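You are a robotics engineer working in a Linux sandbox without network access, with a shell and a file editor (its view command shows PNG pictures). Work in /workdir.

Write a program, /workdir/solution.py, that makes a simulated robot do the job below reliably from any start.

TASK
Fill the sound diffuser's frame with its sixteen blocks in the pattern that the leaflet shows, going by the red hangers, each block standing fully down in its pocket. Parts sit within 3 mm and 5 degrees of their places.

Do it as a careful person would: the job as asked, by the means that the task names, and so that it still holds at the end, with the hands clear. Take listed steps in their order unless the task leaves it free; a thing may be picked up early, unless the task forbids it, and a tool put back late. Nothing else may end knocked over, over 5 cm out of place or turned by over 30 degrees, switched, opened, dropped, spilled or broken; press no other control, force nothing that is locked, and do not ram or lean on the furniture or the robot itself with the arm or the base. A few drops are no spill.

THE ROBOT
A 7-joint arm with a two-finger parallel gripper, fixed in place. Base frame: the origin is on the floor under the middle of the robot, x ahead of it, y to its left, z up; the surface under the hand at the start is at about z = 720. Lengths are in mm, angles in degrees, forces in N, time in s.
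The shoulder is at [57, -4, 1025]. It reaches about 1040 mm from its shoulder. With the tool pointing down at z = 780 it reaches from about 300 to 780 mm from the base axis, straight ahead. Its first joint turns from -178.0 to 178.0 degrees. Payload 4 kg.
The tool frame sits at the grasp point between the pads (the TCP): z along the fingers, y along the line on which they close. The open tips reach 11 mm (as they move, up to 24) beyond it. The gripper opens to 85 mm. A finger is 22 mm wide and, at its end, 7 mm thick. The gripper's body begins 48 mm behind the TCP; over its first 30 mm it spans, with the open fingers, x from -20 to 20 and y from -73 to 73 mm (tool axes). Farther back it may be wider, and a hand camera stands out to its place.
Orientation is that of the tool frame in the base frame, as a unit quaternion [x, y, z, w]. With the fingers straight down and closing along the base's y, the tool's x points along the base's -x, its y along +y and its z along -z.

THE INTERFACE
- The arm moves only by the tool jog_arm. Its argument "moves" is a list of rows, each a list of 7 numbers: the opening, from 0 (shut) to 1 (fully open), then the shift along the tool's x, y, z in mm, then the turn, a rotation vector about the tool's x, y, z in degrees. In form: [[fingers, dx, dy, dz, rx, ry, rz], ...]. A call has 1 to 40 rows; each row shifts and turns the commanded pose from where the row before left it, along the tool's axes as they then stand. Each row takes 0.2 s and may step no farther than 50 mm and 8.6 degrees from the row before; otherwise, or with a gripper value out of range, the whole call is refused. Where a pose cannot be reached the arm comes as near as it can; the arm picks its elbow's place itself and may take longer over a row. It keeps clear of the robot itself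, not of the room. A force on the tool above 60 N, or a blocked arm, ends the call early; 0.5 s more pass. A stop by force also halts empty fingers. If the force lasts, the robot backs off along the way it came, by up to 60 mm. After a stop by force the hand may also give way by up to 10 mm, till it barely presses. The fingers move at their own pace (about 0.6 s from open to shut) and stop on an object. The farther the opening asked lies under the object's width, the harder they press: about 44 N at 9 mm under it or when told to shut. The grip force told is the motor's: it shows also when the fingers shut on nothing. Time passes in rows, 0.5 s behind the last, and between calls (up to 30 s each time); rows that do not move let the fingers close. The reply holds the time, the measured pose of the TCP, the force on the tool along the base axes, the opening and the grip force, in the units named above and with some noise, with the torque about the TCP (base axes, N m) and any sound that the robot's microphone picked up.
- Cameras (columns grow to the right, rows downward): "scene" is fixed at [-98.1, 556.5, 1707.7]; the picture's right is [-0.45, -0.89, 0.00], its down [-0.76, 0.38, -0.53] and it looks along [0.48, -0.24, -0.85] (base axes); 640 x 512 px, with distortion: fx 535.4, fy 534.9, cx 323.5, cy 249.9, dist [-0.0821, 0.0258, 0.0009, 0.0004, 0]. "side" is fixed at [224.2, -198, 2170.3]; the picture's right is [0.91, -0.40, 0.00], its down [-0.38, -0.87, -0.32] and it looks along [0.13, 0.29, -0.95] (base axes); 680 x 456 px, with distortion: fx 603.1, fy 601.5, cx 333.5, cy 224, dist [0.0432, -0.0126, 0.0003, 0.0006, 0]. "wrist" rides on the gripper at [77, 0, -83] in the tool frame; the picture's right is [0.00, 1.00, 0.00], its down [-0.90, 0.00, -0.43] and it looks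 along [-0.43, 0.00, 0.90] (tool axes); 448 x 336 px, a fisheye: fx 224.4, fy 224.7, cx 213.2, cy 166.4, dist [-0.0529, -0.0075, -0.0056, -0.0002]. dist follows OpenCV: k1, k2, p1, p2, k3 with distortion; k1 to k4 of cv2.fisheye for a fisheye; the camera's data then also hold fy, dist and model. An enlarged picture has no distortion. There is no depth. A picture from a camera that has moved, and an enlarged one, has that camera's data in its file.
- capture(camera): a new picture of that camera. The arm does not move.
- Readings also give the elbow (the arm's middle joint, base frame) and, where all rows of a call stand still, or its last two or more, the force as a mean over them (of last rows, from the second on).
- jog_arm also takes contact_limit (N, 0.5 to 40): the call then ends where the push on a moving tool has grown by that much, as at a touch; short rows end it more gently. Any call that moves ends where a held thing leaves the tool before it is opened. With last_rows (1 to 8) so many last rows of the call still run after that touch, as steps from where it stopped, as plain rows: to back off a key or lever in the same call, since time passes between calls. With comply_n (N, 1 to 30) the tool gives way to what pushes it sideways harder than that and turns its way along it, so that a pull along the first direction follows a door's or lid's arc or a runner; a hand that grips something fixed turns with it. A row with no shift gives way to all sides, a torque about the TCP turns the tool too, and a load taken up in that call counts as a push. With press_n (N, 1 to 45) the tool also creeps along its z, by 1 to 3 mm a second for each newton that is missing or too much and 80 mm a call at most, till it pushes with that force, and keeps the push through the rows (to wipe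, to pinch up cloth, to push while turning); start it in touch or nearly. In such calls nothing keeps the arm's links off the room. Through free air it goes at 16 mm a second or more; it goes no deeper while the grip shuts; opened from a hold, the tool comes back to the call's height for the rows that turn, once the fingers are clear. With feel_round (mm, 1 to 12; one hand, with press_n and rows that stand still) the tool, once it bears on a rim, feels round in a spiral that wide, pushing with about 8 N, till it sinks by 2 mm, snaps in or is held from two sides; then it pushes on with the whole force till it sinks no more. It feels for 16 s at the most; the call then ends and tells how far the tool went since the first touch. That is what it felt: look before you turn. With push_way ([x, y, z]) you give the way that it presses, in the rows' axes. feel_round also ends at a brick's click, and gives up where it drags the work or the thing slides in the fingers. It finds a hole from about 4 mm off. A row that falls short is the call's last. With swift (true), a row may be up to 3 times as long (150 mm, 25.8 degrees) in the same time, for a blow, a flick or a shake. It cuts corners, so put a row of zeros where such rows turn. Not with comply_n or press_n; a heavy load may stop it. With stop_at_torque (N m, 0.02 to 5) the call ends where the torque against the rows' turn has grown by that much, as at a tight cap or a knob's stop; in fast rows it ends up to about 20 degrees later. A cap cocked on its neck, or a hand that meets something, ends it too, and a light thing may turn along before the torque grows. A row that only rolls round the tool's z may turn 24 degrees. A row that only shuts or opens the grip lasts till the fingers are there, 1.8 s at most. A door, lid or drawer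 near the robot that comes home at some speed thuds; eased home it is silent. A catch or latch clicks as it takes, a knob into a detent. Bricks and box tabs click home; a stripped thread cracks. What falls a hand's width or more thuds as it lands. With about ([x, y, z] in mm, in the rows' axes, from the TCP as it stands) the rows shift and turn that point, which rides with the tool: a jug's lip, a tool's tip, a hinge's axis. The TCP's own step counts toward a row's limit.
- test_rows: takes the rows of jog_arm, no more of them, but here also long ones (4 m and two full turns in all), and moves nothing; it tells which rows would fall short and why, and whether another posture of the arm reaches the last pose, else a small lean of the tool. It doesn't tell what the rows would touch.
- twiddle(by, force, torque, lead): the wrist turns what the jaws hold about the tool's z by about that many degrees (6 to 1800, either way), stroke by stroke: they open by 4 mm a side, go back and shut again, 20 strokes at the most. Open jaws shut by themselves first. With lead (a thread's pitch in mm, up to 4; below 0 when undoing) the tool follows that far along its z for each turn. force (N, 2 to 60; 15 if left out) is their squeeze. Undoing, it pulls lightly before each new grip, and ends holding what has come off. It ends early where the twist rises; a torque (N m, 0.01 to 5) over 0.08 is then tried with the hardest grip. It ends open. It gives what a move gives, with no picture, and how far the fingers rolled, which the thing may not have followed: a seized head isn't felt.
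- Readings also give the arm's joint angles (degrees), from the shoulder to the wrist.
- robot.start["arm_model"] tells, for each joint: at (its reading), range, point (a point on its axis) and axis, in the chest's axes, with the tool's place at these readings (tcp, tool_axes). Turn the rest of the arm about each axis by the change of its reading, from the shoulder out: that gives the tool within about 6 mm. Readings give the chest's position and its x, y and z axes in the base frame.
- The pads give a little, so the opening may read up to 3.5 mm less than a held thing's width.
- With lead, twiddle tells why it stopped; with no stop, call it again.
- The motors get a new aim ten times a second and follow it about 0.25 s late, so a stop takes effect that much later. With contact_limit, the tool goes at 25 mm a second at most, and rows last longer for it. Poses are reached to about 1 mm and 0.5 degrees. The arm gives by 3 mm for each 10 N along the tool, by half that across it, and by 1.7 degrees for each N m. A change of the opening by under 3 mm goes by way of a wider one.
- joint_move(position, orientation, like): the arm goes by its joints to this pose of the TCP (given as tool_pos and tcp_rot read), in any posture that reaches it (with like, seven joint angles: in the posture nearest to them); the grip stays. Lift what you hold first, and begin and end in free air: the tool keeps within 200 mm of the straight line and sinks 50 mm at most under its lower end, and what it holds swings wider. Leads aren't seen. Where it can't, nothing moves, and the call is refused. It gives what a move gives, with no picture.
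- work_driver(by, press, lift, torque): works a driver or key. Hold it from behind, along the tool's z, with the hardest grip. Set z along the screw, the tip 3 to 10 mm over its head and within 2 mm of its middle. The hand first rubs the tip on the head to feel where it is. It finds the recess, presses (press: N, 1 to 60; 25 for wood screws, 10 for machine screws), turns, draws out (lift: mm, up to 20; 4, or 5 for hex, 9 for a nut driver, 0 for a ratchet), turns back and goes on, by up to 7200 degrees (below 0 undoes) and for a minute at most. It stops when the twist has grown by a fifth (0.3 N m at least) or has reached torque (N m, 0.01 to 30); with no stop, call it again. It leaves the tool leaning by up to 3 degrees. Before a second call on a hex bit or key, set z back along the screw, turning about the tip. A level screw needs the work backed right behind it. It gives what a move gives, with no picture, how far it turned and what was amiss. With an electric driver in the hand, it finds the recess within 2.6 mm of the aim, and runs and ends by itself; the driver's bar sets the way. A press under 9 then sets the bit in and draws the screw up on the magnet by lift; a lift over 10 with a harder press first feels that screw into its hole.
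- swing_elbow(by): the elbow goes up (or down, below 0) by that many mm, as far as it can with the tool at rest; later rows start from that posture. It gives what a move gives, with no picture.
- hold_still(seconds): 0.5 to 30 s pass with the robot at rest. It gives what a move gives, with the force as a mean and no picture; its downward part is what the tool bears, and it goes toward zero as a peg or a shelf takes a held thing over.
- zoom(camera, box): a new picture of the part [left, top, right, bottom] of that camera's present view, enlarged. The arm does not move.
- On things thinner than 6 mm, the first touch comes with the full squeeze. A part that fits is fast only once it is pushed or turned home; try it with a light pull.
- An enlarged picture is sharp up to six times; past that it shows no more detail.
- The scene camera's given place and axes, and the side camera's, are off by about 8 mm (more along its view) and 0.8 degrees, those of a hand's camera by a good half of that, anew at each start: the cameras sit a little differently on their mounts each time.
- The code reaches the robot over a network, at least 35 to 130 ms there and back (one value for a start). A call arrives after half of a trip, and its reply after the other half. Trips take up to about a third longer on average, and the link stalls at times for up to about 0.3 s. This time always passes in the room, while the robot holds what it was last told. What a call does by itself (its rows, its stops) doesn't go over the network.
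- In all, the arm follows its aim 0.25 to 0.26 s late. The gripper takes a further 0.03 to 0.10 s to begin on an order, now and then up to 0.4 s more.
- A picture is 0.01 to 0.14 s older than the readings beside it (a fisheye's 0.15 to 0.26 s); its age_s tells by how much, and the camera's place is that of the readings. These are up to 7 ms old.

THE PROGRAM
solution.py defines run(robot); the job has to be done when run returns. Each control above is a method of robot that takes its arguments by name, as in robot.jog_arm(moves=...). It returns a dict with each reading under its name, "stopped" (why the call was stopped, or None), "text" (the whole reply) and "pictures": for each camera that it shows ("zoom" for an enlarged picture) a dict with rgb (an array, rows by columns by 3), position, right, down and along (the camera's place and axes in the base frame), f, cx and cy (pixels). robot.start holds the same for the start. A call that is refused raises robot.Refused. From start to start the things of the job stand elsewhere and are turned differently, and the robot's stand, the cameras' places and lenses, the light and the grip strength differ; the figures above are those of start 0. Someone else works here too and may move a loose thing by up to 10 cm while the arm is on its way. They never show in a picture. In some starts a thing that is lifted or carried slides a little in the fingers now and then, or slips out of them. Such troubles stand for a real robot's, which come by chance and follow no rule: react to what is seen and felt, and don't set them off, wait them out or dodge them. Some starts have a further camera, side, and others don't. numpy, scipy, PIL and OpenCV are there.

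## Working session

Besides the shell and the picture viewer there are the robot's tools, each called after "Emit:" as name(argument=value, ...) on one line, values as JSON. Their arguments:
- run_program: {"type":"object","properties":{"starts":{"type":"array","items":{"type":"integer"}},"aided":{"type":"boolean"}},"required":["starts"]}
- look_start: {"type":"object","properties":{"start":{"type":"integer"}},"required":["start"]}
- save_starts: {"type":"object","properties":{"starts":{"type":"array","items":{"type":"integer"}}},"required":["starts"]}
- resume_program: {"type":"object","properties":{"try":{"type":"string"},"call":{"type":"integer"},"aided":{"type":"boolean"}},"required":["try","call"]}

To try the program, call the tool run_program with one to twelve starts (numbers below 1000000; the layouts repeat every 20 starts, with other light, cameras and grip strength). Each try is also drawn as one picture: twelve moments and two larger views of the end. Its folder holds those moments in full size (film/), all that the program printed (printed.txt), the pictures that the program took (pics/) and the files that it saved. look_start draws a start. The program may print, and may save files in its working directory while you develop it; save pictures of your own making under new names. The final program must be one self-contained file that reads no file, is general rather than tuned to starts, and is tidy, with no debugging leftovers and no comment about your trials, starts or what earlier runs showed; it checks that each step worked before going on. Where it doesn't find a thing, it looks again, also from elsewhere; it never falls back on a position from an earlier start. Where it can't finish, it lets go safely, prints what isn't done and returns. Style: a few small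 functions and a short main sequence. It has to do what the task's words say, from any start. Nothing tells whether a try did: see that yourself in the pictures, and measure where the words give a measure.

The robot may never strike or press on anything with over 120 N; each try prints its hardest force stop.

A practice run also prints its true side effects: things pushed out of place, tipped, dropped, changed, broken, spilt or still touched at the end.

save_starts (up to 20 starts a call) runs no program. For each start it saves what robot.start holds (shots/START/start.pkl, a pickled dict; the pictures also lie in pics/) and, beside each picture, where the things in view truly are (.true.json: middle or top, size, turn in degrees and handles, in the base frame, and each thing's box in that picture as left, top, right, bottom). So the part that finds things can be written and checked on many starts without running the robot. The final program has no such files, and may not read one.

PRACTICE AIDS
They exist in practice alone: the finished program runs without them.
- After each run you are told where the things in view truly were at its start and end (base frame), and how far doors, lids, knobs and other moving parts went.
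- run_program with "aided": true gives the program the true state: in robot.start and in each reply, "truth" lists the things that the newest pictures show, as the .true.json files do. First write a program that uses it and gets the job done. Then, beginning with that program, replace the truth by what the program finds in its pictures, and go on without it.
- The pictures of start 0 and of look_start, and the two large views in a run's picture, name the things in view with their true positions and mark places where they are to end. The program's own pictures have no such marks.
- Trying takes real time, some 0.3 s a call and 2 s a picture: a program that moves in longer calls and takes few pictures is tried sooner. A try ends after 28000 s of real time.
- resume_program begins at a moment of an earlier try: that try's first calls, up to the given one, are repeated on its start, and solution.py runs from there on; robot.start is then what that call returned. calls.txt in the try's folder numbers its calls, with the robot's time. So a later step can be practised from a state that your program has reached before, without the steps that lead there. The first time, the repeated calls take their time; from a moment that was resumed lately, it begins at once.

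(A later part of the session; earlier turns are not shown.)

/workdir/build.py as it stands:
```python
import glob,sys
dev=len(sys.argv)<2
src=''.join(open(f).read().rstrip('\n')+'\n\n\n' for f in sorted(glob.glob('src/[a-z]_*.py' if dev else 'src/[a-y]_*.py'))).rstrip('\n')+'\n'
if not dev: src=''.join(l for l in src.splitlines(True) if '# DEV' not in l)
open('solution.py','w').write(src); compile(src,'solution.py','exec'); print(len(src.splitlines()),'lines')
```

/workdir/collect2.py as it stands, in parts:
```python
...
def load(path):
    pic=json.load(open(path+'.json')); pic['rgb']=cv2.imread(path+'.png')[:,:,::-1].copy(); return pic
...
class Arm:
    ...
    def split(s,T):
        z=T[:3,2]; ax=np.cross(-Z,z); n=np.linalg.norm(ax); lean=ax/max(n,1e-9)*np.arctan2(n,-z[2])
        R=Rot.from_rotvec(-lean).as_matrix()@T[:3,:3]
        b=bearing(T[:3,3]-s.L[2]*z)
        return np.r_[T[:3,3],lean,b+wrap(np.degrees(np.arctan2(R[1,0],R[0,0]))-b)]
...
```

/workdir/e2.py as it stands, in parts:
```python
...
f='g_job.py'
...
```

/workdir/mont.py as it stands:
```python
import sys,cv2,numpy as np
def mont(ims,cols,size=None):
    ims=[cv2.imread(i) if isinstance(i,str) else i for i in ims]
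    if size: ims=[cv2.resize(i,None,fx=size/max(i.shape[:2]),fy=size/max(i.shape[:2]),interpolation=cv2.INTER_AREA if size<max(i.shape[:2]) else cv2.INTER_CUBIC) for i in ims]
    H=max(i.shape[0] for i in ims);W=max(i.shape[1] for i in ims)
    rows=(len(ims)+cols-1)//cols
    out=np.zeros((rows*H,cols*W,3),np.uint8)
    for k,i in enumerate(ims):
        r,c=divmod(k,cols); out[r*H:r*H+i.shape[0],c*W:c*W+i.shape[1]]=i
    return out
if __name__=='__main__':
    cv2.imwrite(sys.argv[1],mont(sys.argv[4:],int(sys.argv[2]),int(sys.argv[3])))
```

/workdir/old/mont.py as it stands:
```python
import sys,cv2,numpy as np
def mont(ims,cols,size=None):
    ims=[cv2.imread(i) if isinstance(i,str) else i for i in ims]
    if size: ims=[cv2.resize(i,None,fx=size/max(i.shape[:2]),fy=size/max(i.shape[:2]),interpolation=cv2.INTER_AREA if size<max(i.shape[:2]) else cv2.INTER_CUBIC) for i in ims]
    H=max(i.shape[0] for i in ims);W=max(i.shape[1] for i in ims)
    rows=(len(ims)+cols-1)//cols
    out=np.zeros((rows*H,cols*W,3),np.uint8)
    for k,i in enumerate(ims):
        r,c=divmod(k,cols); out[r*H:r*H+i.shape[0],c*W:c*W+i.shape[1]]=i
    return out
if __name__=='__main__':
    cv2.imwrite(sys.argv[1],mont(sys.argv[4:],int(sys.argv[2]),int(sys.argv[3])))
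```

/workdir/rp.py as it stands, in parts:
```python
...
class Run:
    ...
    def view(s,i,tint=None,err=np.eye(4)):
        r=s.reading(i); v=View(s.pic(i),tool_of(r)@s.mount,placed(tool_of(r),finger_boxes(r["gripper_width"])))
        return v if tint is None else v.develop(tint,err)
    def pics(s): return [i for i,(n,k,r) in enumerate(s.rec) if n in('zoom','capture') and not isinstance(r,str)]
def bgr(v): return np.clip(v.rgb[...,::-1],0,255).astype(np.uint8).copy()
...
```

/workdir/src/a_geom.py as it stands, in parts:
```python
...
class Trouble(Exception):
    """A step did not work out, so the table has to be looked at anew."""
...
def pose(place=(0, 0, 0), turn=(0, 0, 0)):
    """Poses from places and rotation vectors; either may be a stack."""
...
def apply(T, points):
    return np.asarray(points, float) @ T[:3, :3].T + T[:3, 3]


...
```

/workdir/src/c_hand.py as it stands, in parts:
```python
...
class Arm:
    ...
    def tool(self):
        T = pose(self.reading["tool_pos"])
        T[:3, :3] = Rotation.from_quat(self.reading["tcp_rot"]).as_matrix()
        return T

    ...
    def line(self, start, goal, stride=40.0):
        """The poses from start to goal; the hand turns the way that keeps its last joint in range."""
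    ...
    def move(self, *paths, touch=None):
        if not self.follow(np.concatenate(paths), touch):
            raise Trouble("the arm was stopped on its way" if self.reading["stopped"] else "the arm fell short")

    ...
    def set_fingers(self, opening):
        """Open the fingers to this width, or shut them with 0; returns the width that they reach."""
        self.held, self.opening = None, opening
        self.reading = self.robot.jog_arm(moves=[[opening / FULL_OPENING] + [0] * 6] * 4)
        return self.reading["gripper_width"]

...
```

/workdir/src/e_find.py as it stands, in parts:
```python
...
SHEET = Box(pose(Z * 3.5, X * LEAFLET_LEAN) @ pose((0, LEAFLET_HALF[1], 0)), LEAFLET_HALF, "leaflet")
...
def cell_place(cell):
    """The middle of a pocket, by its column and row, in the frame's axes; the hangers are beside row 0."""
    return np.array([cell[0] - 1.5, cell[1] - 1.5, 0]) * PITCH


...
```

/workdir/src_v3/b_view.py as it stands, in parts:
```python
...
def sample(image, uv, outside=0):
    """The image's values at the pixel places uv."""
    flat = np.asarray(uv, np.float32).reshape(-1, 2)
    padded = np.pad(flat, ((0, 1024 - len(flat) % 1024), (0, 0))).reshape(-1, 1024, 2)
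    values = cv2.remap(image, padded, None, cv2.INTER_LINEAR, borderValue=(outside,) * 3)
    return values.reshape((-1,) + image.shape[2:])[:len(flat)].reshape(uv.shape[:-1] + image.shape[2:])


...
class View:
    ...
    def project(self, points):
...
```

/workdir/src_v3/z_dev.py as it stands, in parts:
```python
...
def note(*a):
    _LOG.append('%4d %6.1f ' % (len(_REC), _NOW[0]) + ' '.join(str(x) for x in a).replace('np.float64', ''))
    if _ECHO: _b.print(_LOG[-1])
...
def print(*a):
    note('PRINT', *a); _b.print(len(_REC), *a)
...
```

```bash
cd /workdir && python build.py && grep -n "def put_back\|def lower_as_held\|def fit_camera\|class Spot\|def distance\|def strays" src/*.py && cat runs/009_start40/calls.txt | head -5 && ls runs/009_start40 runs/009_start40/film && ls runs | wc -l && df -h /workdir | tail -1; python -c "import pyflakes" 
```

```text
1527 lines
src/a_geom.py:156:def distance(box, others):
src/e_find.py:124:def fit_camera(close, wide, frame, reaches):
src/f_plan.py:22:class Spot:
src/g_job.py:22:    def strays(self):
src/g_job.py:338:def put_back(bench):
src/g_job.py:350:def lower_as_held(bench):
1 0.1 s capture
2 1.9 s jog_arm
3 10.0 s joint_move
4 13.2 s jog_arm
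5 13.4 s capture
runs/009_start40:
calls.txt
film
film.png
log.txt
pics
printed.txt
rec.pkl
solution.py
state.pkl

runs/009_start40/film:
00_0s.png
01_21s.png
02_102s.png
03_135s.png
04_172s.png
05_215s.png
06_312s.png
07_388s.png
08_481s.png
09_593s.png
10_818s.png
11_916s.png
37
/dev/vda        252G  3.2G   78G   4% /Traceback (most recent call last):
  File "<string>", line 1, in <module>
    import pyflakes
ModuleNotFoundError: No module named 'pyflakes'
```

```bash
cd /workdir && python - <<'E'
import pickle
st,rec=pickle.load(open('runs/009_start40/rec.pkl','rb'))
print(st.keys())
print(st['truth'] if 'truth' in st else None)
last=[r for n,k,r in rec if not isinstance(r,str) and 'truth' in r][-1]
print(last['truth'])
E
```

```text
dict_keys(['stopped', 'text', 'time', 'tool_pos', 'tcp_rot', 'force', 'wrist_torque', 'gripper_width', 'grip_force', 'joint angles', 'elbow', 'chest position', 'chest axes', 'truth', 'pictures', 'arm_model'])
[{'name': 'diffuser frame', 'centre': [492.0, 294.0, 736.0], 'size': [196.0, 218.0, 32.0], 'yaw': -165.0, 'tilt': 0, 'foot_top_z': [720.0, 752.0]}, {'name': 'low diffuser block', 'centre': [600.0, -63.0, 735.0], 'size': [40.0, 40.0, 30.0], 'yaw': -24.0, 'tilt': 0, 'foot_top_z': [720.0, 750.0]}, {'name': 'medium diffuser block', 'centre': [699.0, 112.0, 769.0], 'size': [40.0, 40.0, 80.0], 'yaw': 48.0, 'tilt': 0, 'foot_top_z': [729.0, 809.0]}, {'name': 'short diffuser block', 'centre': [671.0, -93.0, 747.0], 'size': [40.0, 40.0, 55.0], 'yaw': 126.0, 'tilt': 0, 'foot_top_z': [720.0, 775.0]}, {'name': 'tall diffuser block', 'centre': [832.0, 107.0, 781.0], 'size': [40.0, 40.0, 105.0], 'yaw': 113.0, 'tilt': 0, 'foot_top_z': [729.0, 834.0]}, {'name': 'tall diffuser block', 'centre': [775.0, 138.0, 781.0], 'size': [40.0, 40.0, 105.0], 'yaw':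 -43.0, 'tilt': 0, 'foot_top_z': [729.0, 834.0]}, {'name': 'short diffuser block', 'centre': [740.0, 20.0, 756.0], 'size': [40.0, 40.0, 55.0], 'yaw': 131.0, 'tilt': 0, 'foot_top_z': [729.0, 784.0]}, {'name': 'medium diffuser block', 'centre': [721.0, 192.0, 769.0], 'size': [40.0, 40.0, 80.0], 'yaw': -44.0, 'tilt': 0, 'foot_top_z': [729.0, 809.0]}, {'name': 'low diffuser block', 'centre': [583.0, 54.0, 741.0], 'size': [40.0, 40.0, 30.0], 'yaw': -34.0, 'tilt': 18, 'foot_top_z': [720.0, 762.0]}, {'name': 'short diffuser block', 'centre': [194.0, 505.0, 756.0], 'size': [40.0, 40.0, 55.0], 'yaw': -47.0, 'tilt': 0, 'foot_top_z': [729.0, 784.0]}, {'name': 'tall diffuser block', 'centre': [432.0, 529.0, 772.0], 'size': [40.0, 40.0, 105.0], 'yaw': 123.0, 'tilt': 0, 'foot_top_z': [720.0, 825.0]}, {'name': 'low diffuser block', 'centre': [289.0, 373.0, 735.0], 'size': [40.0, 40.0, 30.0], 'yaw': -24.0, 'tilt': 0, 'foot_top_z': [720.0, 750.0]}, {'name': 'medium diffuser block', 'centre': [340.0, 448.0, 760.0], 'size': [40.0, 40.0, 80.0], 'yaw': 108.0, 'tilt': 0, 'foot_top_z': [720.0, 800.0]}, {'name': 'medium diffuser block', 'centre': [424.0, 613.0, 740.0], 'size': [40.0, 40.0, 80.0], 'yaw': -84.0, 'tilt': 90, 'foot_top_z': [720.0, 760.0]}, {'name': 'low diffuser block', 'centre': [156.0, 550.0, 744.0], 'size': [40.0, 40.0, 30.0], 'yaw': 29.0, 'tilt': 0, 'foot_top_z': [729.0, 759.0]}, {'name': 'tall diffuser block', 'centre': [341.0, 732.0, 740.0], 'size': [40.0, 40.0, 105.0], 'yaw': -32.0, 'tilt': 90, 'foot_top_z': [720.0, 760.0]}]
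[{'name': 'diffuser frame', 'centre': [492.0, 294.0, 736.0], 'size': [196.0, 218.0, 32.0], 'yaw': -165.0, 'tilt': 0, 'foot_top_z': [720.0, 752.0]}, {'name': 'low diffuser block', 'centre': [435.0, 243.0, 755.0], 'size': [40.0, 40.0, 30.0], 'yaw': 15.0, 'tilt': 0, 'foot_top_z': [740.0, 770.0]}, {'name': 'medium diffuser block', 'centre': [534.0, 225.0, 780.0], 'size': [40.0, 40.0, 80.0], 'yaw': 16.0, 'tilt': 0, 'foot_top_z': [740.0, 820.0]}, {'name': 'short diffuser block', 'centre': [491.0, 212.0, 767.0], 'size': [40.0, 40.0, 55.0], 'yaw': 105.0, 'tilt': 0, 'foot_top_z': [740.0, 795.0]}, {'name': 'tall diffuser block', 'centre': [447.0, 201.0, 792.0], 'size': [40.0, 40.0, 105.0], 'yaw': 105.0, 'tilt': 0, 'foot_top_z': [740.0, 845.0]}, {'name': 'tall diffuser block', 'centre': [510.0, 311.0, 792.0], 'size': [40.0, 40.0, 105.0], 'yaw': 16.0, 'tilt': 0, 'foot_top_z': [740.0, 845.0]}, {'name': 'short diffuser block', 'centre': [411.0, 331.0, 767.0], 'size': [40.0, 40.0, 55.0], 'yaw': -165.0, 'tilt': 0, 'foot_top_z': [740.0, 795.0]}, {'name': 'medium diffuser block', 'centre': [479.0, 256.0, 780.0], 'size': [40.0, 40.0, 80.0], 'yaw': 15.0, 'tilt': 0, 'foot_top_z': [740.0, 820.0]}, {'name': 'low diffuser block', 'centre': [467.0, 299.0, 755.0], 'size': [40.0, 40.0, 30.0], 'yaw': 15.0, 'tilt': 0, 'foot_top_z': [740.0, 770.0]}, {'name': 'short diffuser block', 'centre': [554.0, 323.0, 767.0], 'size': [40.0, 40.0, 55.0], 'yaw': -75.0, 'tilt': 0, 'foot_top_z': [740.0, 795.0]}, {'name': 'tall diffuser block', 'centre': [566.0, 280.0, 792.0], 'size': [40.0, 40.0, 105.0], 'yaw': 105.0, 'tilt': 0, 'foot_top_z': [740.0, 845.0]}, {'name': 'low diffuser block', 'centre': [577.0, 236.0, 755.0], 'size': [40.0, 40.0, 30.0], 'yaw': -75.0, 'tilt': 0, 'foot_top_z': [740.0, 770.0]}, {'name': 'medium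 diffuser block', 'centre': [541.0, 367.0, 780.0], 'size': [40.0, 40.0, 80.0], 'yaw': 105.0, 'tilt': 0, 'foot_top_z': [740.0, 820.0]}, {'name': 'medium diffuser block', 'centre': [424.0, 288.0, 780.0], 'size': [40.0, 40.0, 80.0], 'yaw': 15.0, 'tilt': 180, 'foot_top_z': [740.0, 820.0]}, {'name': 'low diffuser block', 'centre': [498.0, 355.0, 755.0], 'size': [40.0, 40.0, 30.0], 'yaw': -75.0, 'tilt': 0, 'foot_top_z': [740.0, 770.0]}, {'name': 'tall diffuser block', 'centre': [455.0, 343.0, 792.0], 'size': [40.0, 40.0, 105.0], 'yaw': -165.0, 'tilt': 180, 'foot_top_z': [740.0, 845.0]}]
```

```bash
cd /workdir && cat > chk.py <<'E'
import pickle,glob,sys,numpy as np
PL=['tcbo','obct','botc','ctob']; K=dict(low='c',short='o',medium='t',tall='b'); H=dict(c=30,o=55,t=80,b=105)
def check(frame,yaw,blocks):
    a=np.radians(yaw); R=np.array([[np.cos(a),-np.sin(a)],[np.sin(a),np.cos(a)]]); mid=np.array(frame[:2])+R@[0,11]
    bad=[];cells=set();worst=0
    for k,c,y in blocks:
        p=R.T@(np.array(c[:2])-mid); cell=tuple(np.round(p/45+1.5).astype(int)); off=np.linalg.norm(p-(np.array(cell)-1.5)*45)
        dz=c[2]-740-H[k]/2; dy=0 if y is None else (y-yaw+45)%90-45; worst=max(worst,off)
        if not(0<=min(cell) and max(cell)<4) or PL[cell[1]][cell[0]]!=k or off>3 or abs(dz)>1.2 or abs(dy)>4 or cell in cells: bad.append((k,c,cell,round(off,1),dz,dy))
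        cells.add(cell)
    left=[PL[r][c] for c in range(4) for r in range(4) if (c,r) not in cells]
    return f'{len(blocks)} listed, worst {worst:.1f} mm, unlisted cells {left}', 'OK' if not bad else bad
if __name__=='__main__':
  for d in sorted(glob.glob('runs/'+sys.argv[1]+'*')):
    st,rec=pickle.load(open(d+'/rec.pkl','rb')); tr=[r['truth'] for n,k,r in rec if not isinstance(r,str) and r.get('truth')]
    if not tr: print(d,'no truth'); continue
    t=max(tr[-12:][::-1],key=len); f=next(x for x in t if 'frame' in x['name']); f0=next(x for x in st['truth'] if 'frame' in x['name'])
    print(d[5:],*check(f['centre'],f['yaw'],[(K[x['name'].split()[0]],x['centre'],x['yaw']) for x in t if 'block' in x['name']]),'frame moved',np.subtract(f['centre'],f0['centre'])[:2],f['yaw']-f0['yaw'])
E
python chk.py 009; cat > t36.py <<'E'
from rp import *
R=Run('009_start40')
ims=[]
for i in R.pics():
    if 10<=i<=20 and R.rec[i][0]=='capture':
        im=bgr(R.view(i)); cv2.putText(im,str(i),(5,20),0,0.7,(0,0,255),2); ims.append(im)
cv2.imwrite('pics/t36.png',mont(ims[:6],3))
E
python t36.py; ls pics | head -80
```

```text
009_start40 15 listed, worst 1.8 mm, unlisted cells ['o'] OK frame moved [0. 0.] 0.0
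009_start43 15 listed, worst 1.2 mm, unlisted cells ['o'] OK frame moved [0. 0.] 0.0
009_start47 15 listed, worst 1.2 mm, unlisted cells ['o'] OK frame moved [0. 0.] 0.0
009_start48 15 listed, worst 1.2 mm, unlisted cells ['o'] OK frame moved [0. 0.] 0.0
009_start49 15 listed, worst 1.2 mm, unlisted cells ['o'] OK frame moved [0. 0.] 0.0
009_start51 15 listed, worst 1.6 mm, unlisted cells ['o'] OK frame moved [0. 0.] 0.0
009_start52 15 listed, worst 1.1 mm, unlisted cells ['o'] OK frame moved [0. 0.] 0.0
009_start53 15 listed, worst 1.6 mm, unlisted cells ['o'] OK frame moved [0. 0.] 0.0
009_start55 15 listed, worst 1.5 mm, unlisted cells ['o'] OK frame moved [0. 0.] 0.0
009_start56 15 listed, worst 1.4 mm, unlisted cells ['o'] OK frame moved [0. 0.] 0.0
009_start57 15 listed, worst 1.0 mm, unlisted cells ['o'] OK frame moved [0. 0.] 0.0
009_start59 15 listed, worst 1.6 mm, unlisted cells ['o'] OK frame moved [0. 0.] 0.0
m.png
m2.png
sc0.png
sc1.png
sc2.png
sc3.png
sc4.png
t30.png
t31.png
t35.png
t36.png
```

```bash
cd /workdir && cat > t38.py <<'E'
from rp import *
R=Run('009_start53'); S=R.state[1]
P=np.stack(np.meshgrid(np.linspace(-213,213,1280),np.linspace(155,-155,930)),-1); P=np.concatenate([P,np.ones(P.shape[:2]+(1,))],-1)
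W=apply(S['leaflet']@SHEET.T,P.reshape(-1,3)); best=np.zeros(len(W)); out=np.zeros((len(W),3))
for i in R.pics():
    if R.rec[i][1]['camera']!='wrist' or not S['first']<=i<S['last'] and i>40: continue
    v=R.view(i,S['tint'],S['mount_error']); uv=v.project(W); ex=(S['leaflet']@SHEET.T)[:3,0]; ey=(S['leaflet']@SHEET.T)[:3,1]
    a=v.project(W+ex)-uv; b=v.project(W+ey)-uv; sc=abs(a[:,0]*b[:,1]-a[:,1]*b[:,0])*(sample(v.clear,uv)>0.99)
    k=sc>best; out[k]=sample(v.rgb,uv)[k]; best[k]=sc[k]
cv2.imwrite('pics/t38.png',out.reshape(930,1280,3)[...,::-1].clip(0,255).astype(np.uint8))
E
python t38.py
```

```text
(no output)
```

View /workdir/pics/t38.png

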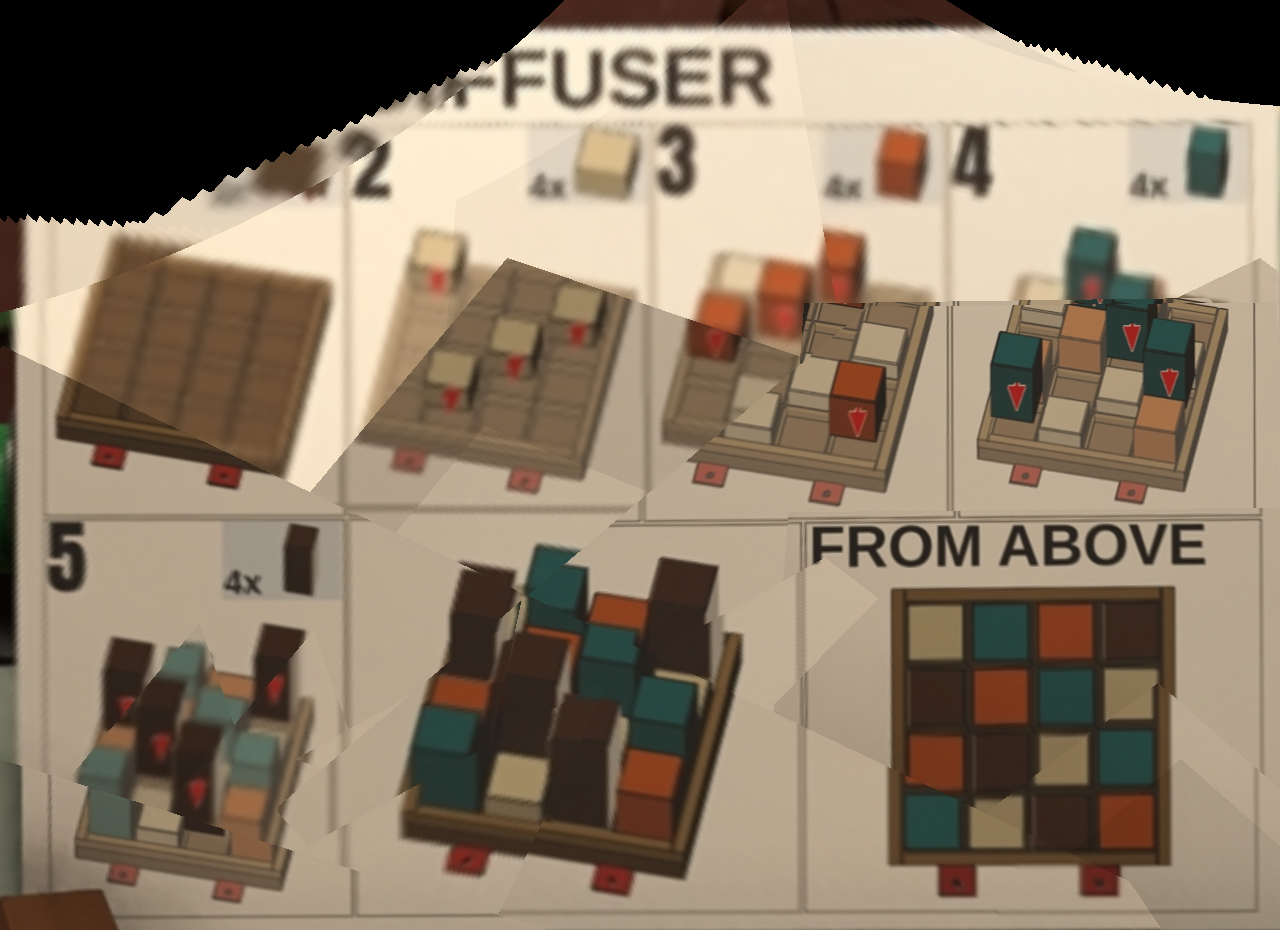

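```bash
cd /workdir && cat > t39.py <<'E'
from rp import *
R=Run('009_start40'); S=R.state[-1]; ims=[]
t=[r['truth'] for n,k,r in R.rec if not isinstance(r,str) and r.get('truth')][-1]
for l in R.log:
    w=l.split()
    if len(w)>5 and w[2]=='seated?' and w[5] in('teal','brown') and int(w[0])<S['first']:
        cell=(int(w[3][1]),int(w[4][0])); c=apply(S['frame'],cell_place(cell))
        x=min(t[1:],key=lambda x:norm(np.subtract(x['centre'][:2],c[:2])))
        im=bgr(R.view(int(w[0])-1)); im=np.clip((im/255.)**0.7*255,0,255).astype(np.uint8); cv2.putText(im,str(x['tilt']),(5,25),0,0.8,(0,0,255),2); ims.append(im)
cv2.imwrite('pics/t39.png',mont(ims,4,400))
E
python t39.py
```

```text
(no output)
```

View /workdir/pics/t39.png

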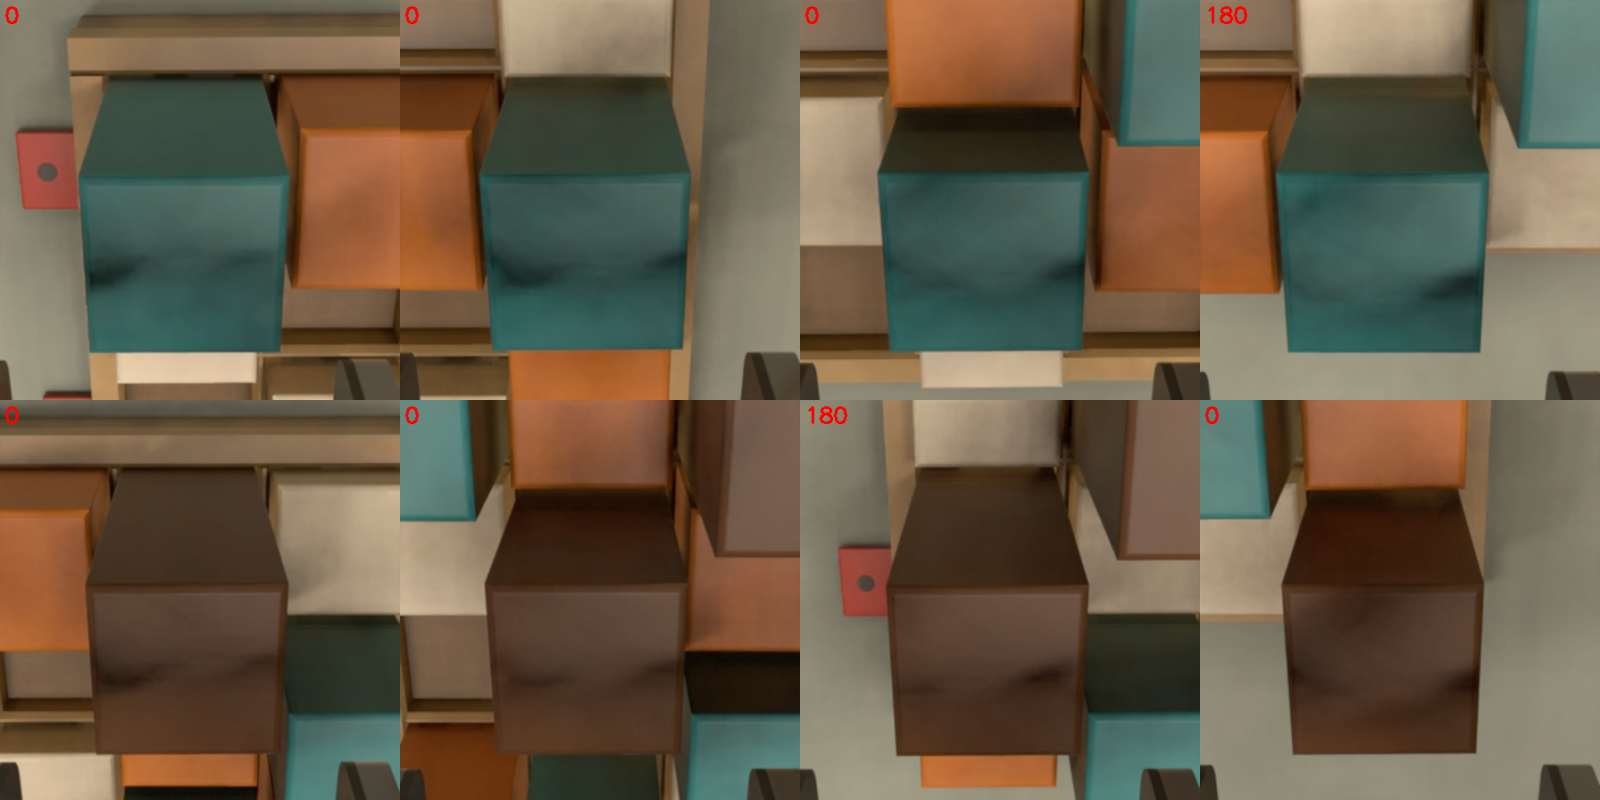

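```bash
cd /workdir && cat >> src/z_dev.py <<'E'
_DROPS = 3
_track, _COUNT, _RNG, _WHEN = track_frame, [0], [], []
def track_frame(b):
    if not _RNG:
        _RNG.append(np.random.default_rng(int(b.robot.start['pictures']['wrist']['rgb'].sum())))
        _WHEN.extend(_RNG[0].choice(16, _DROPS, replace=False))
    if len(b.seated) in _WHEN:
        _WHEN.remove(len(b.seated)); arm = b.arm
        goal = arm.tool.copy(); goal[:2, 3] = b.frame[:2, 3] + _RNG[0].uniform(-90, 90, 2)
        arm.move(arm.line(arm.tool, goal)); note('INJECT', arm.held.kind, apply(inv(b.frame), (arm.tool @ arm.held.T)[:3, 3]).round())
        arm.set_fingers(50); arm.move(arm.line(arm.tool, pose(Z * 40) @ arm.tool)); arm.set_fingers(0)
        raise Trouble('TEST DROP')
    _track(b)
E
python build.py
```

```text
1540 lines
```

Emit:
run_program(starts=[60,61,63,66,67,69,71,73], aided=true)

```text
start 60: the program ran to its end; ended at 2001 s after 890 calls; force stops 0; side effects: none; picture: runs/010_start60/film.png
truly, at the start (base frame, mm): diffuser frame middle [492.0, 294.0, 736.0], turned -165.0 degrees; low diffuser block middle [600.0, -63.0, 735.0], turned -24.0 degrees; medium diffuser block middle [699.0, 112.0, 769.0], turned 48.0 degrees; short diffuser block middle [671.0, -93.0, 747.0], turned 126.0 degrees; tall diffuser block middle [832.0, 107.0, 781.0], turned 113.0 degrees; tall diffuser block middle [775.0, 138.0, 781.0], turned -43.0 degrees; short diffuser block middle [740.0, 20.0, 756.0], turned 131.0 degrees; medium diffuser block middle [721.0, 192.0, 769.0], turned -44.0 degrees; low diffuser block middle [583.0, 54.0, 741.0], turned -34.0 degrees; short diffuser block middle [194.0, 505.0, 756.0], turned -47.0 degrees; tall diffuser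 block middle [432.0, 529.0, 772.0], turned 123.0 degrees; low diffuser block middle [289.0, 373.0, 735.0], turned -24.0 degrees; medium diffuser block middle [340.0, 448.0, 760.0], turned 108.0 degrees; medium diffuser block middle [424.0, 613.0, 740.0], turned -84.0 degrees; low diffuser block middle [156.0, 550.0, 744.0], turned 29.0 degrees; tall diffuser block middle [341.0, 732.0, 740.0], turned -32.0 degrees
truly, at the end (base frame, mm): diffuser frame middle [492.0, 294.0, 736.0], turned -165.0 degrees; low diffuser block middle [436.0, 244.0, 755.0], turned 106.0 degrees; medium diffuser block middle [534.0, 224.0, 780.0], turned 16.0 degrees; short diffuser block middle [411.0, 330.0, 767.0], turned 16.0 degrees; tall diffuser block middle [448.0, 200.0, 792.0], turned 106.0 degrees; tall diffuser block middle [510.0, 311.0, 792.0], turned -165.0 degrees; short diffuser block middle [522.0, 268.0, 767.0], turned -165.0 degrees; medium diffuser block middle [479.0, 256.0, 780.0], turned 16.0 degrees; low diffuser block middle [467.0, 299.0, 755.0], turned -74.0 degrees; short diffuser block middle [491.0, 212.0, 767.0], turned -74.0 degrees; tall diffuser block middle [566.0, 280.0, 792.0], turned 105.0 degrees; low diffuser block middle [578.0, 236.0, 755.0], turned -75.0 degrees; medium diffuser block middle [541.0, 366.0, 780.0], turned 105.0 degrees; medium diffuser block middle [424.0, 287.0, 780.0], turned 106.0 degrees; low diffuser block middle [498.0, 354.0, 755.0], turned -75.0 degrees; tall diffuser block middle [455.0, 343.0, 792.0], turned 105.0 degrees
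99 Looking again, because TEST DROP.
185 Looking again, because TEST DROP.
246 Looking again, because a block has slipped out of the fingers.
330 Looking again, because a block has slipped out of the fingers.
382 Looking again, because TEST DROP.
428 Looking again, because a block has slipped out of the fingers.
536 Looking again, because no way is found to take a orange block.
691 Looking again, because a block has slipped out of the fingers.
890 Done: all sixteen blocks stand in their pockets as the leaflet shows.
real 2248 cpu 326 robot 2000.9

start 61: the program ran to its end; ended at 3591 s after 1643 calls; force stops 0; side effects: df tall0 on the floor; df medium1 on the floor; picture: runs/010_start61/film.png
truly, at the start (base frame, mm): diffuser frame middle [418.0, -130.0, 736.0], turned -69.0 degrees; low diffuser block middle [420.0, -453.0, 744.0], turned -16.0 degrees; medium diffuser block middle [452.0, -371.0, 769.0], turned -102.0 degrees; short diffuser block middle [308.0, -510.0, 740.0], turned -82.0 degrees; tall diffuser block middle [621.0, -495.0, 772.0], turned -82.0 degrees; tall diffuser block middle [487.0, -449.0, 781.0], turned -40.0 degrees; short diffuser block middle [470.0, -526.0, 756.0], turned -94.0 degrees; medium diffuser block middle [626.0, -414.0, 760.0], turned -90.0 degrees; low diffuser block middle [412.0, -306.0, 735.0], turned -10.0 degrees; short diffuser block middle [369.0, 220.0, 756.0], turned -24.0 degrees; tall diffuser block middle [618.0, 87.0, 772.0], turned 89.0 degrees; low diffuser block middle [372.0, 98.0, 740.0], turned 90.0 degrees; medium diffuser block middle [429.0, 46.0, 740.0], turned -111.0 degrees; medium diffuser block middle [623.0, 175.0, 760.0], turned 113.0 degrees; low diffuser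 block middle [513.0, 403.0, 735.0], turned 90.0 degrees; tall diffuser block middle [660.0, 289.0, 772.0], turned 130.0 degrees
truly, at the end (base frame, mm): diffuser frame middle [418.0, -130.0, 736.0], turned -69.0 degrees; low diffuser block middle [578.0, -279.0, 735.0], turned -30.0 degrees; medium diffuser block middle [432.0, -197.0, 780.0], turned 21.0 degrees; short diffuser block middle [384.0, -72.0, 767.0], turned -159.0 degrees; tall diffuser block middle [-31.0, -1111.0, 20.0], turned -113.0 degrees; tall diffuser block middle [425.0, -55.0, 792.0], turned 21.0 degrees; short diffuser block middle [390.0, -214.0, 767.0], turned -70.0 degrees; medium diffuser block middle [314.0, -409.0, 20.0], turned 165.0 degrees; low diffuser block middle [474.0, -181.0, 755.0], turned 111.0 degrees; short diffuser block middle [500.0, -122.0, 767.0], turned -69.0 degrees; tall diffuser block middle [516.0, -165.0, 792.0], turned 111.0 degrees; low diffuser block middle [618.0, -140.0, 735.0], turned 70.0 degrees; medium diffuser block middle [457.0, -139.0, 780.0], turned 21.0 degrees; medium diffuser block middle [483.0, -81.0, 780.0], turned -159.0 degrees; low diffuser block middle [619.0, -39.0, 735.0], turned 60.0 degrees; tall diffuser block middle [400.0, -113.0, 792.0], turned 111.0 degrees
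49 Looking again, because TEST DROP.
148 Looking again, because the block does not go into its pocket.
225 Looking again, because the block does not go into its pocket.
306 Looking again, because the block does not go into its pocket.
384 Looking again, because the block does not go into its pocket.
465 Looking again, because the block does not go into its pocket.
545 Looking again, because the block does not go into its pocket.
757 Looking again, because the block does not go into its pocket.
836 Looking again, because the block does not go into its pocket.
914 Looking again, because the block does not go into its pocket.
1000 Looking again, because TEST DROP.
1078 Looking again, because a teal block is not found.
1109 Looking again, because a teal block is not found.
1140 Looking again, because a teal block is not found.
1181 Looking again, because a teal block is not found.
1222 Looking again, because a teal block is not found.
1263 Looking again, because a teal block is not found.
1399 Looking again, because TEST DROP.
1438 Looking again, because a brown block is not found.
1477 Looking again, because a brown block is not found.
1519 Looking again, because a brown block is not found.
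1561 Looking again, because a brown block is not found.
1600 Looking again, because a brown block is not found.
1643 Not done: 3 cream, 1 teal, 1 brown block(s) are not in their pockets.
real 3945 cpu 798 robot 3590.8

start 63: the program ran to its end; ended at 1949 s after 957 calls; force stops 0; side effects: none; picture: runs/010_start63/film.png
truly, at the start (base frame, mm): diffuser frame middle [450.0, -40.0, 736.0], turned 49.0 degrees; low diffuser block middle [432.0, -380.0, 744.0], turned 97.0 degrees; medium diffuser block middle [547.0, -278.0, 769.0], turned 22.0 degrees; short diffuser block middle [440.0, -451.0, 756.0], turned 60.0 degrees; tall diffuser block middle [685.0, -439.0, 772.0], turned 163.0 degrees; tall diffuser block middle [679.0, -353.0, 772.0], turned 169.0 degrees; short diffuser block middle [563.0, -418.0, 756.0], turned -169.0 degrees; medium diffuser block middle [634.0, -191.0, 740.0], turned -6.0 degrees; low diffuser block middle [350.0, -315.0, 735.0], turned 87.0 degrees; short diffuser block middle [490.0, 315.0, 756.0], turned 139.0 degrees; tall diffuser block middle [590.0, 151.0, 772.0], turned -149.0 degrees; low diffuser block middle [395.0, 211.0, 740.0], turned 81.0 degrees; medium diffuser block middle [503.0, 159.0, 740.0], turned 164.0 degrees; medium diffuser block middle [581.0, 300.0, 769.0], turned -6.0 degrees; low diffuser block middle [460.0, 416.0, 744.0], turned 143.0 degrees; tall diffuser block middle [745.0, 378.0, 772.0], turned 37.0 degrees
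truly, at the end (base frame, mm): diffuser frame middle [450.0, -40.0, 736.0], turned 49.0 degrees; low diffuser block middle [469.0, 33.0, 755.0], turned -131.0 degrees; medium diffuser block middle [377.0, -6.0, 780.0], turned -41.0 degrees; short diffuser block middle [415.0, -99.0, 767.0], turned 50.0 degrees; tall diffuser block middle [435.0, 62.0, 792.0], turned -41.0 degrees; tall diffuser block middle [444.0, -65.0, 792.0], turned 49.0 degrees; short diffuser block middle [405.0, 28.0, 767.0], turned 49.0 degrees; medium diffuser block middle [440.0, -1.0, 780.0], turned 49.0 degrees; low diffuser block middle [473.0, -30.0, 755.0], turned 49.0 degrees; short diffuser block middle [537.0, -26.0, 767.0], turned 49.0 degrees; tall diffuser block middle [508.0, -61.0, 792.0], turned -131.0 degrees; low diffuser block middle [478.0, -94.0, 755.0], turned -41.0 degrees; medium diffuser block middle [503.0, 3.0, 780.0], turned -41.0 degrees; medium diffuser block middle [449.0, -128.0, 780.0], turned -41.0 degrees; low diffuser block middle [346.0, -39.0, 755.0], turned 139.0 degrees; tall diffuser block middle [380.0, -69.0, 792.0], turned -41.0 degrees
48 Looking again, because TEST DROP.
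202 Looking again, because TEST DROP.
296 Looking again, because the block is not seen fully down in its pocket.
430 Looking again, because TEST DROP.
518 Looking again, because a block has slipped out of the fingers.
567 Looking again, because a block has slipped out of the fingers.
863 Looking again, because the arm was stopped on its way.
864 While freeing the hand, a block has slipped out of the fingers.
957 Done: all sixteen blocks stand in their pockets as the leaflet shows.
real 2128 cpu 222 robot 1949.4

start 66: the program ran to its end; ended at 1365 s after 678 calls; force stops 0; side effects: none; picture: runs/010_start66/film.png
truly, at the start (base frame, mm): diffuser frame middle [441.0, -132.0, 736.0], turned -154.0 degrees; low diffuser block middle [417.0, -494.0, 744.0], turned -176.0 degrees; medium diffuser block middle [514.0, -459.0, 769.0], turned -82.0 degrees; short diffuser block middle [340.0, -444.0, 747.0], turned -6.0 degrees; tall diffuser block middle [666.0, -547.0, 772.0], turned 41.0 degrees; tall diffuser block middle [595.0, -481.0, 781.0], turned 83.0 degrees; short diffuser block middle [580.0, -569.0, 756.0], turned -53.0 degrees; medium diffuser block middle [582.0, -345.0, 740.0], turned 39.0 degrees; low diffuser block middle [424.0, -342.0, 735.0], turned 85.0 degrees; short diffuser block middle [444.0, 170.0, 756.0], turned -92.0 degrees; tall diffuser block middle [612.0, 69.0, 781.0], turned -135.0 degrees; low diffuser block middle [415.0, 79.0, 744.0], turned 129.0 degrees; medium diffuser block middle [520.0, 94.0, 769.0], turned -88.0 degrees; medium diffuser block middle [714.0, 209.0, 760.0], turned -6.0 degrees; low diffuser block middle [444.0, 246.0, 744.0], turned -91.0 degrees; tall diffuser block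 middle [524.0, 345.0, 772.0], turned -92.0 degrees
truly, at the end (base frame, mm): diffuser frame middle [441.0, -132.0, 736.0], turned -154.0 degrees; low diffuser block middle [416.0, -132.0, 755.0], turned 116.0 degrees; medium diffuser block middle [477.0, -52.0, 780.0], turned -63.0 degrees; short diffuser block middle [496.0, -92.0, 767.0], turned 27.0 degrees; tall diffuser block middle [396.0, -91.0, 792.0], turned 27.0 degrees; tall diffuser block middle [517.0, -132.0, 792.0], turned 116.0 degrees; short diffuser block middle [355.0, -112.0, 767.0], turned 26.0 degrees; medium diffuser block middle [375.0, -152.0, 780.0], turned 116.0 degrees; low diffuser block middle [436.0, -71.0, 755.0], turned 117.0 degrees; short diffuser block middle [476.0, -152.0, 767.0], turned 26.0 degrees; tall diffuser block middle [416.0, -233.0, 792.0], turned 116.0 degrees; low diffuser block middle [536.0, -172.0, 755.0], turned 27.0 degrees; medium diffuser block middle [496.0, -192.0, 780.0], turned -154.0 degrees; medium diffuser block middle [436.0, -172.0, 780.0], turned -63.0 degrees; low diffuser block middle [395.0, -193.0, 755.0], turned 116.0 degrees; tall diffuser block middle [456.0, -112.0, 792.0], turned -64.0 degrees
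131 Looking again, because TEST DROP.
219 Looking again, because the fingers did not close on the block's sides.
269 Looking again, because TEST DROP.
419 Looking again, because TEST DROP.
678 Done: all sixteen blocks stand in their pockets as the leaflet shows.
real 1564 cpu 154 robot 1364.8

start 67: the program ran to its end; ended at 1328 s after 639 calls; force stops 0; side effects: none; picture: runs/010_start67/film.png
truly, at the start (base frame, mm): diffuser frame middle [418.0, -25.0, 736.0], turned 42.0 degrees; low diffuser block middle [433.0, -362.0, 744.0], turned -100.0 degrees; medium diffuser block middle [476.0, -294.0, 769.0], turned -42.0 degrees; short diffuser block middle [402.0, -439.0, 756.0], turned -28.0 degrees; tall diffuser block middle [708.0, -460.0, 772.0], turned -21.0 degrees; tall diffuser block middle [666.0, -308.0, 772.0], turned -7.0 degrees; short diffuser block middle [520.0, -400.0, 756.0], turned 33.0 degrees; medium diffuser block middle [701.0, -245.0, 760.0], turned -18.0 degrees; low diffuser block middle [417.0, -239.0, 741.0], turned -100.0 degrees; short diffuser block middle [438.0, 334.0, 756.0], turned 106.0 degrees; tall diffuser block middle [643.0, 142.0, 740.0], turned 19.0 degrees; low diffuser block middle [461.0, 160.0, 735.0], turned 85.0 degrees; medium diffuser block middle [533.0, 171.0, 760.0], turned -151.0 degrees; medium diffuser block middle [591.0, 300.0, 769.0], turned -89.0 degrees; low diffuser block middle [422.0, 406.0, 744.0], turned -123.0 degrees; tall diffuser block middle [687.0, 402.0, 740.0], turned -86.0 degrees
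truly, at the end (base frame, mm): diffuser frame middle [419.0, -25.0, 736.0], turned 42.0 degrees; low diffuser block middle [443.0, -18.0, 755.0], turned 42.0 degrees; medium diffuser block middle [476.0, 12.0, 780.0], turned -48.0 degrees; short diffuser block middle [383.0, 49.0, 767.0], turned 42.0 degrees; tall diffuser block middle [346.0, -45.0, 792.0], turned -138.0 degrees; tall diffuser block middle [473.0, -52.0, 792.0], turned -48.0 degrees; short diffuser block middle [379.0, -15.0, 767.0], turned 132.0 degrees; medium diffuser block middle [349.0, 19.0, 780.0], turned -48.0 degrees; low diffuser block middle [447.0, 45.0, 755.0], turned -48.0 degrees; short diffuser block middle [506.0, -22.0, 767.0], turned 42.0 degrees; tall diffuser block middle [416.0, 79.0, 792.0], turned 132.0 degrees; low diffuser block middle [440.0, -82.0, 755.0], turned 42.0 degrees; medium diffuser block middle [407.0, -112.0, 780.0], turned 132.0 degrees; medium diffuser block middle [413.0, 16.0, 780.0], turned -48.0 degrees; low diffuser block middle [316.0, -11.0, 755.0], turned -138.0 degrees; tall diffuser block middle [410.0, -48.0, 792.0], turned -48.0 degrees
86 Looking again, because TEST DROP.
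184 Looking again, because TEST DROP.
400 Looking again, because TEST DROP.
639 Done: all sixteen blocks stand in their pockets as the leaflet shows.
real 1532 cpu 139 robot 1328.2

start 69: the program ran to its end; ended at 1521 s after 735 calls; force stops 0; side effects: none; picture: runs/010_start69/film.png
truly, at the start (base frame, mm): diffuser frame middle [407.0, -57.0, 736.0], turned 75.0 degrees; low diffuser block middle [301.0, -397.0, 735.0], turned 148.0 degrees; medium diffuser block middle [466.0, -310.0, 769.0], turned -6.0 degrees; short diffuser block middle [399.0, -403.0, 756.0], turned 143.0 degrees; tall diffuser block middle [495.0, -437.0, 781.0], turned -26.0 degrees; tall diffuser block middle [546.0, -342.0, 781.0], turned -83.0 degrees; short diffuser block middle [572.0, -541.0, 747.0], turned -117.0 degrees; medium diffuser block middle [540.0, -266.0, 769.0], turned -84.0 degrees; low diffuser block middle [334.0, -306.0, 739.0], turned -75.0 degrees; short diffuser block middle [394.0, 267.0, 756.0], turned -84.0 degrees; tall diffuser block middle [647.0, 204.0, 740.0], turned 169.0 degrees; low diffuser block middle [352.0, 198.0, 741.0], turned 102.0 degrees; medium diffuser block middle [493.0, 241.0, 769.0], turned 49.0 degrees; medium diffuser block middle [546.0, 320.0, 769.0], turned -85.0 degrees; low diffuser block middle [374.0, 402.0, 744.0], turned 137.0 degrees; tall diffuser block middle [618.0, 352.0, 772.0], turned 57.0 degrees
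truly, at the end (base frame, mm): diffuser frame middle [407.0, -57.0, 736.0], turned 75.0 degrees; low diffuser block middle [391.0, 17.0, 755.0], turned 166.0 degrees; medium diffuser block middle [445.0, -137.0, 780.0], turned -15.0 degrees; short diffuser block middle [401.0, -126.0, 767.0], turned 165.0 degrees; tall diffuser block middle [357.0, -114.0, 792.0], turned -14.0 degrees; tall diffuser block middle [468.0, -50.0, 792.0], turned -105.0 degrees; short diffuser block middle [336.0, -16.0, 767.0], turned -15.0 degrees; medium diffuser block middle [381.0, -27.0, 780.0], turned -15.0 degrees; low diffuser block middle [423.0, -39.0, 755.0], turned -15.0 degrees; short diffuser block middle [479.0, -7.0, 767.0], turned -105.0 degrees; tall diffuser block middle [348.0, 28.0, 792.0], turned -15.0 degrees; low diffuser block middle [456.0, -94.0, 755.0], turned 165.0 degrees; medium diffuser block middle [435.0, 5.0, 780.0], turned 166.0 degrees; medium diffuser block middle [325.0, -59.0, 780.0], turned -104.0 degrees; low diffuser block middle [314.0, -102.0, 755.0], turned 75.0 degrees; tall diffuser block middle [413.0, -82.0, 792.0], turned -15.0 degrees
83 Looking again, because a cream block is not where it was seen before.
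287 Looking again, because TEST DROP.
490 Looking again, because TEST DROP.
626 Looking again, because TEST DROP.
735 Done: all sixteen blocks stand in their pockets as the leaflet shows.
real 1712 cpu 156 robot 1521.1

start 71: the program ran to its end; ended at 1361 s after 678 calls; force stops 0; side effects: none; picture: runs/010_start71/film.png
truly, at the start (base frame, mm): diffuser frame middle [511.0, -71.0, 736.0], turned 82.0 degrees; low diffuser block middle [369.0, -418.0, 735.0], turned -95.0 degrees; medium diffuser block middle [525.0, -284.0, 760.0], turned 123.0 degrees; short diffuser block middle [421.0, -490.0, 756.0], turned -55.0 degrees; tall diffuser block middle [596.0, -526.0, 781.0], turned -91.0 degrees; tall diffuser block middle [584.0, -459.0, 781.0], turned 157.0 degrees; short diffuser block middle [492.0, -501.0, 756.0], turned 50.0 degrees; medium diffuser block middle [641.0, -297.0, 760.0], turned 55.0 degrees; low diffuser block middle [347.0, -216.0, 735.0], turned 3.0 degrees; short diffuser block middle [458.0, 221.0, 756.0], turned -100.0 degrees; tall diffuser block middle [667.0, 92.0, 772.0], turned -167.0 degrees; low diffuser block middle [470.0, 120.0, 744.0], turned -66.0 degrees; medium diffuser block middle [536.0, 129.0, 769.0], turned -168.0 degrees; medium diffuser block middle [670.0, 179.0, 760.0], turned -8.0 degrees; low diffuser block middle [457.0, 325.0, 744.0], turned 129.0 degrees; tall diffuser block middle [625.0, 263.0, 781.0], turned -11.0 degrees
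truly, at the end (base frame, mm): diffuser frame middle [511.0, -71.0, 736.0], turned 82.0 degrees; low diffuser block middle [487.0, 0.0, 755.0], turned -8.0 degrees; medium diffuser block middle [532.0, -6.0, 780.0], turned 172.0 degrees; short diffuser block middle [514.0, -140.0, 767.0], turned -8.0 degrees; tall diffuser block middle [443.0, 6.0, 792.0], turned 82.0 degrees; tall diffuser block middle [470.0, -134.0, 792.0], turned -98.0 degrees; short diffuser block middle [475.0, -89.0, 767.0], turned 82.0 degrees; medium diffuser block middle [431.0, -83.0, 780.0], turned 172.0 degrees; low diffuser block middle [565.0, -101.0, 755.0], turned -8.0 degrees; short diffuser block middle [576.0, -11.0, 767.0], turned -98.0 degrees; tall diffuser block middle [571.0, -56.0, 792.0], turned 173.0 degrees; low diffuser block middle [526.0, -50.0, 755.0], turned -98.0 degrees; medium diffuser block middle [559.0, -145.0, 780.0], turned 172.0 degrees; medium diffuser block middle [481.0, -44.0, 780.0], turned -98.0 degrees; low diffuser block middle [424.0, -127.0, 755.0], turned 172.0 degrees; tall diffuser block middle [520.0, -95.0, 792.0], turned -8.0 degrees
114 Looking again, because TEST DROP.
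367 Looking again, because a block has slipped out of the fingers.
439 Looking again, because TEST DROP.
513 Looking again, because TEST DROP.
678 Done: all sixteen blocks stand in their pockets as the leaflet shows.
real 1603 cpu 150 robot 1361.2

start 73: the program ran to its end; ended at 1823 s after 836 calls; force stops 0; side effects: none; picture: runs/010_start73/film.png
truly, at the start (base frame, mm): diffuser frame middle [497.0, -6.0, 736.0], turned 90.0 degrees; low diffuser block middle [450.0, -298.0, 744.0], turned 78.0 degrees; medium diffuser block middle [540.0, -178.0, 760.0], turned 81.0 degrees; short diffuser block middle [328.0, -311.0, 747.0], turned -158.0 degrees; tall diffuser block middle [596.0, -426.0, 781.0], turned -91.0 degrees; tall diffuser block middle [596.0, -350.0, 781.0], turned -88.0 degrees; short diffuser block middle [528.0, -381.0, 756.0], turned 110.0 degrees; medium diffuser block middle [610.0, -195.0, 760.0], turned -112.0 degrees; low diffuser block middle [351.0, -233.0, 735.0], turned -101.0 degrees; short diffuser block middle [390.0, 327.0, 752.0], turned 108.0 degrees; tall diffuser block middle [679.0, 298.0, 748.0], turned -69.0 degrees; low diffuser block middle [492.0, 144.0, 735.0], turned -162.0 degrees; medium diffuser block middle [497.0, 247.0, 769.0], turned -142.0 degrees; medium diffuser block middle [556.0, 336.0, 769.0], turned -101.0 degrees; low diffuser block middle [365.0, 399.0, 735.0], turned 12.0 degrees; tall diffuser block middle [545.0, 511.0, 772.0], turned 52.0 degrees
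truly, at the end (base frame, mm): diffuser frame middle [497.0, -5.0, 736.0], turned 90.0 degrees; low diffuser block middle [464.0, 62.0, 755.0], turned 90.0 degrees; medium diffuser block middle [509.0, 62.0, 780.0], turned 89.0 degrees; short diffuser block middle [554.0, 62.0, 767.0], turned -90.0 degrees; tall diffuser block middle [508.0, -28.0, 792.0], turned -90.0 degrees; tall diffuser block middle [554.0, 17.0, 792.0], turned 0.0 degrees; short diffuser block middle [419.0, 18.0, 767.0], turned 0.0 degrees; medium diffuser block middle [464.0, 17.0, 780.0], turned -91.0 degrees; low diffuser block middle [553.0, -28.0, 755.0], turned -1.0 degrees; short diffuser block middle [508.0, -73.0, 767.0], turned 0.0 degrees; tall diffuser block middle [419.0, 63.0, 792.0], turned 179.0 degrees; low diffuser block middle [508.0, 17.0, 755.0], turned -91.0 degrees; medium diffuser block middle [552.0, -73.0, 780.0], turned 180.0 degrees; medium diffuser block middle [418.0, -28.0, 780.0], turned 180.0 degrees; low diffuser block middle [417.0, -72.0, 755.0], turned -91.0 degrees; tall diffuser block middle [463.0, -72.0, 792.0], turned -1.0 degrees
159 Looking again, because the block is not seen fully down in its pocket.
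204 Looking again, because TEST DROP.
243 Looking again, because no way is found to take a cream block.
278 Looking again, because no way is found to take a cream block.
425 Looking again, because TEST DROP.
479 Looking again, because a orange block is not found.
576 Looking again, because TEST DROP.
682 Looking again, because a block has slipped out of the fingers.
836 Done: all sixteen blocks stand in their pockets as the leaflet shows.
real 2166 cpu 355 robot 1822.6
```

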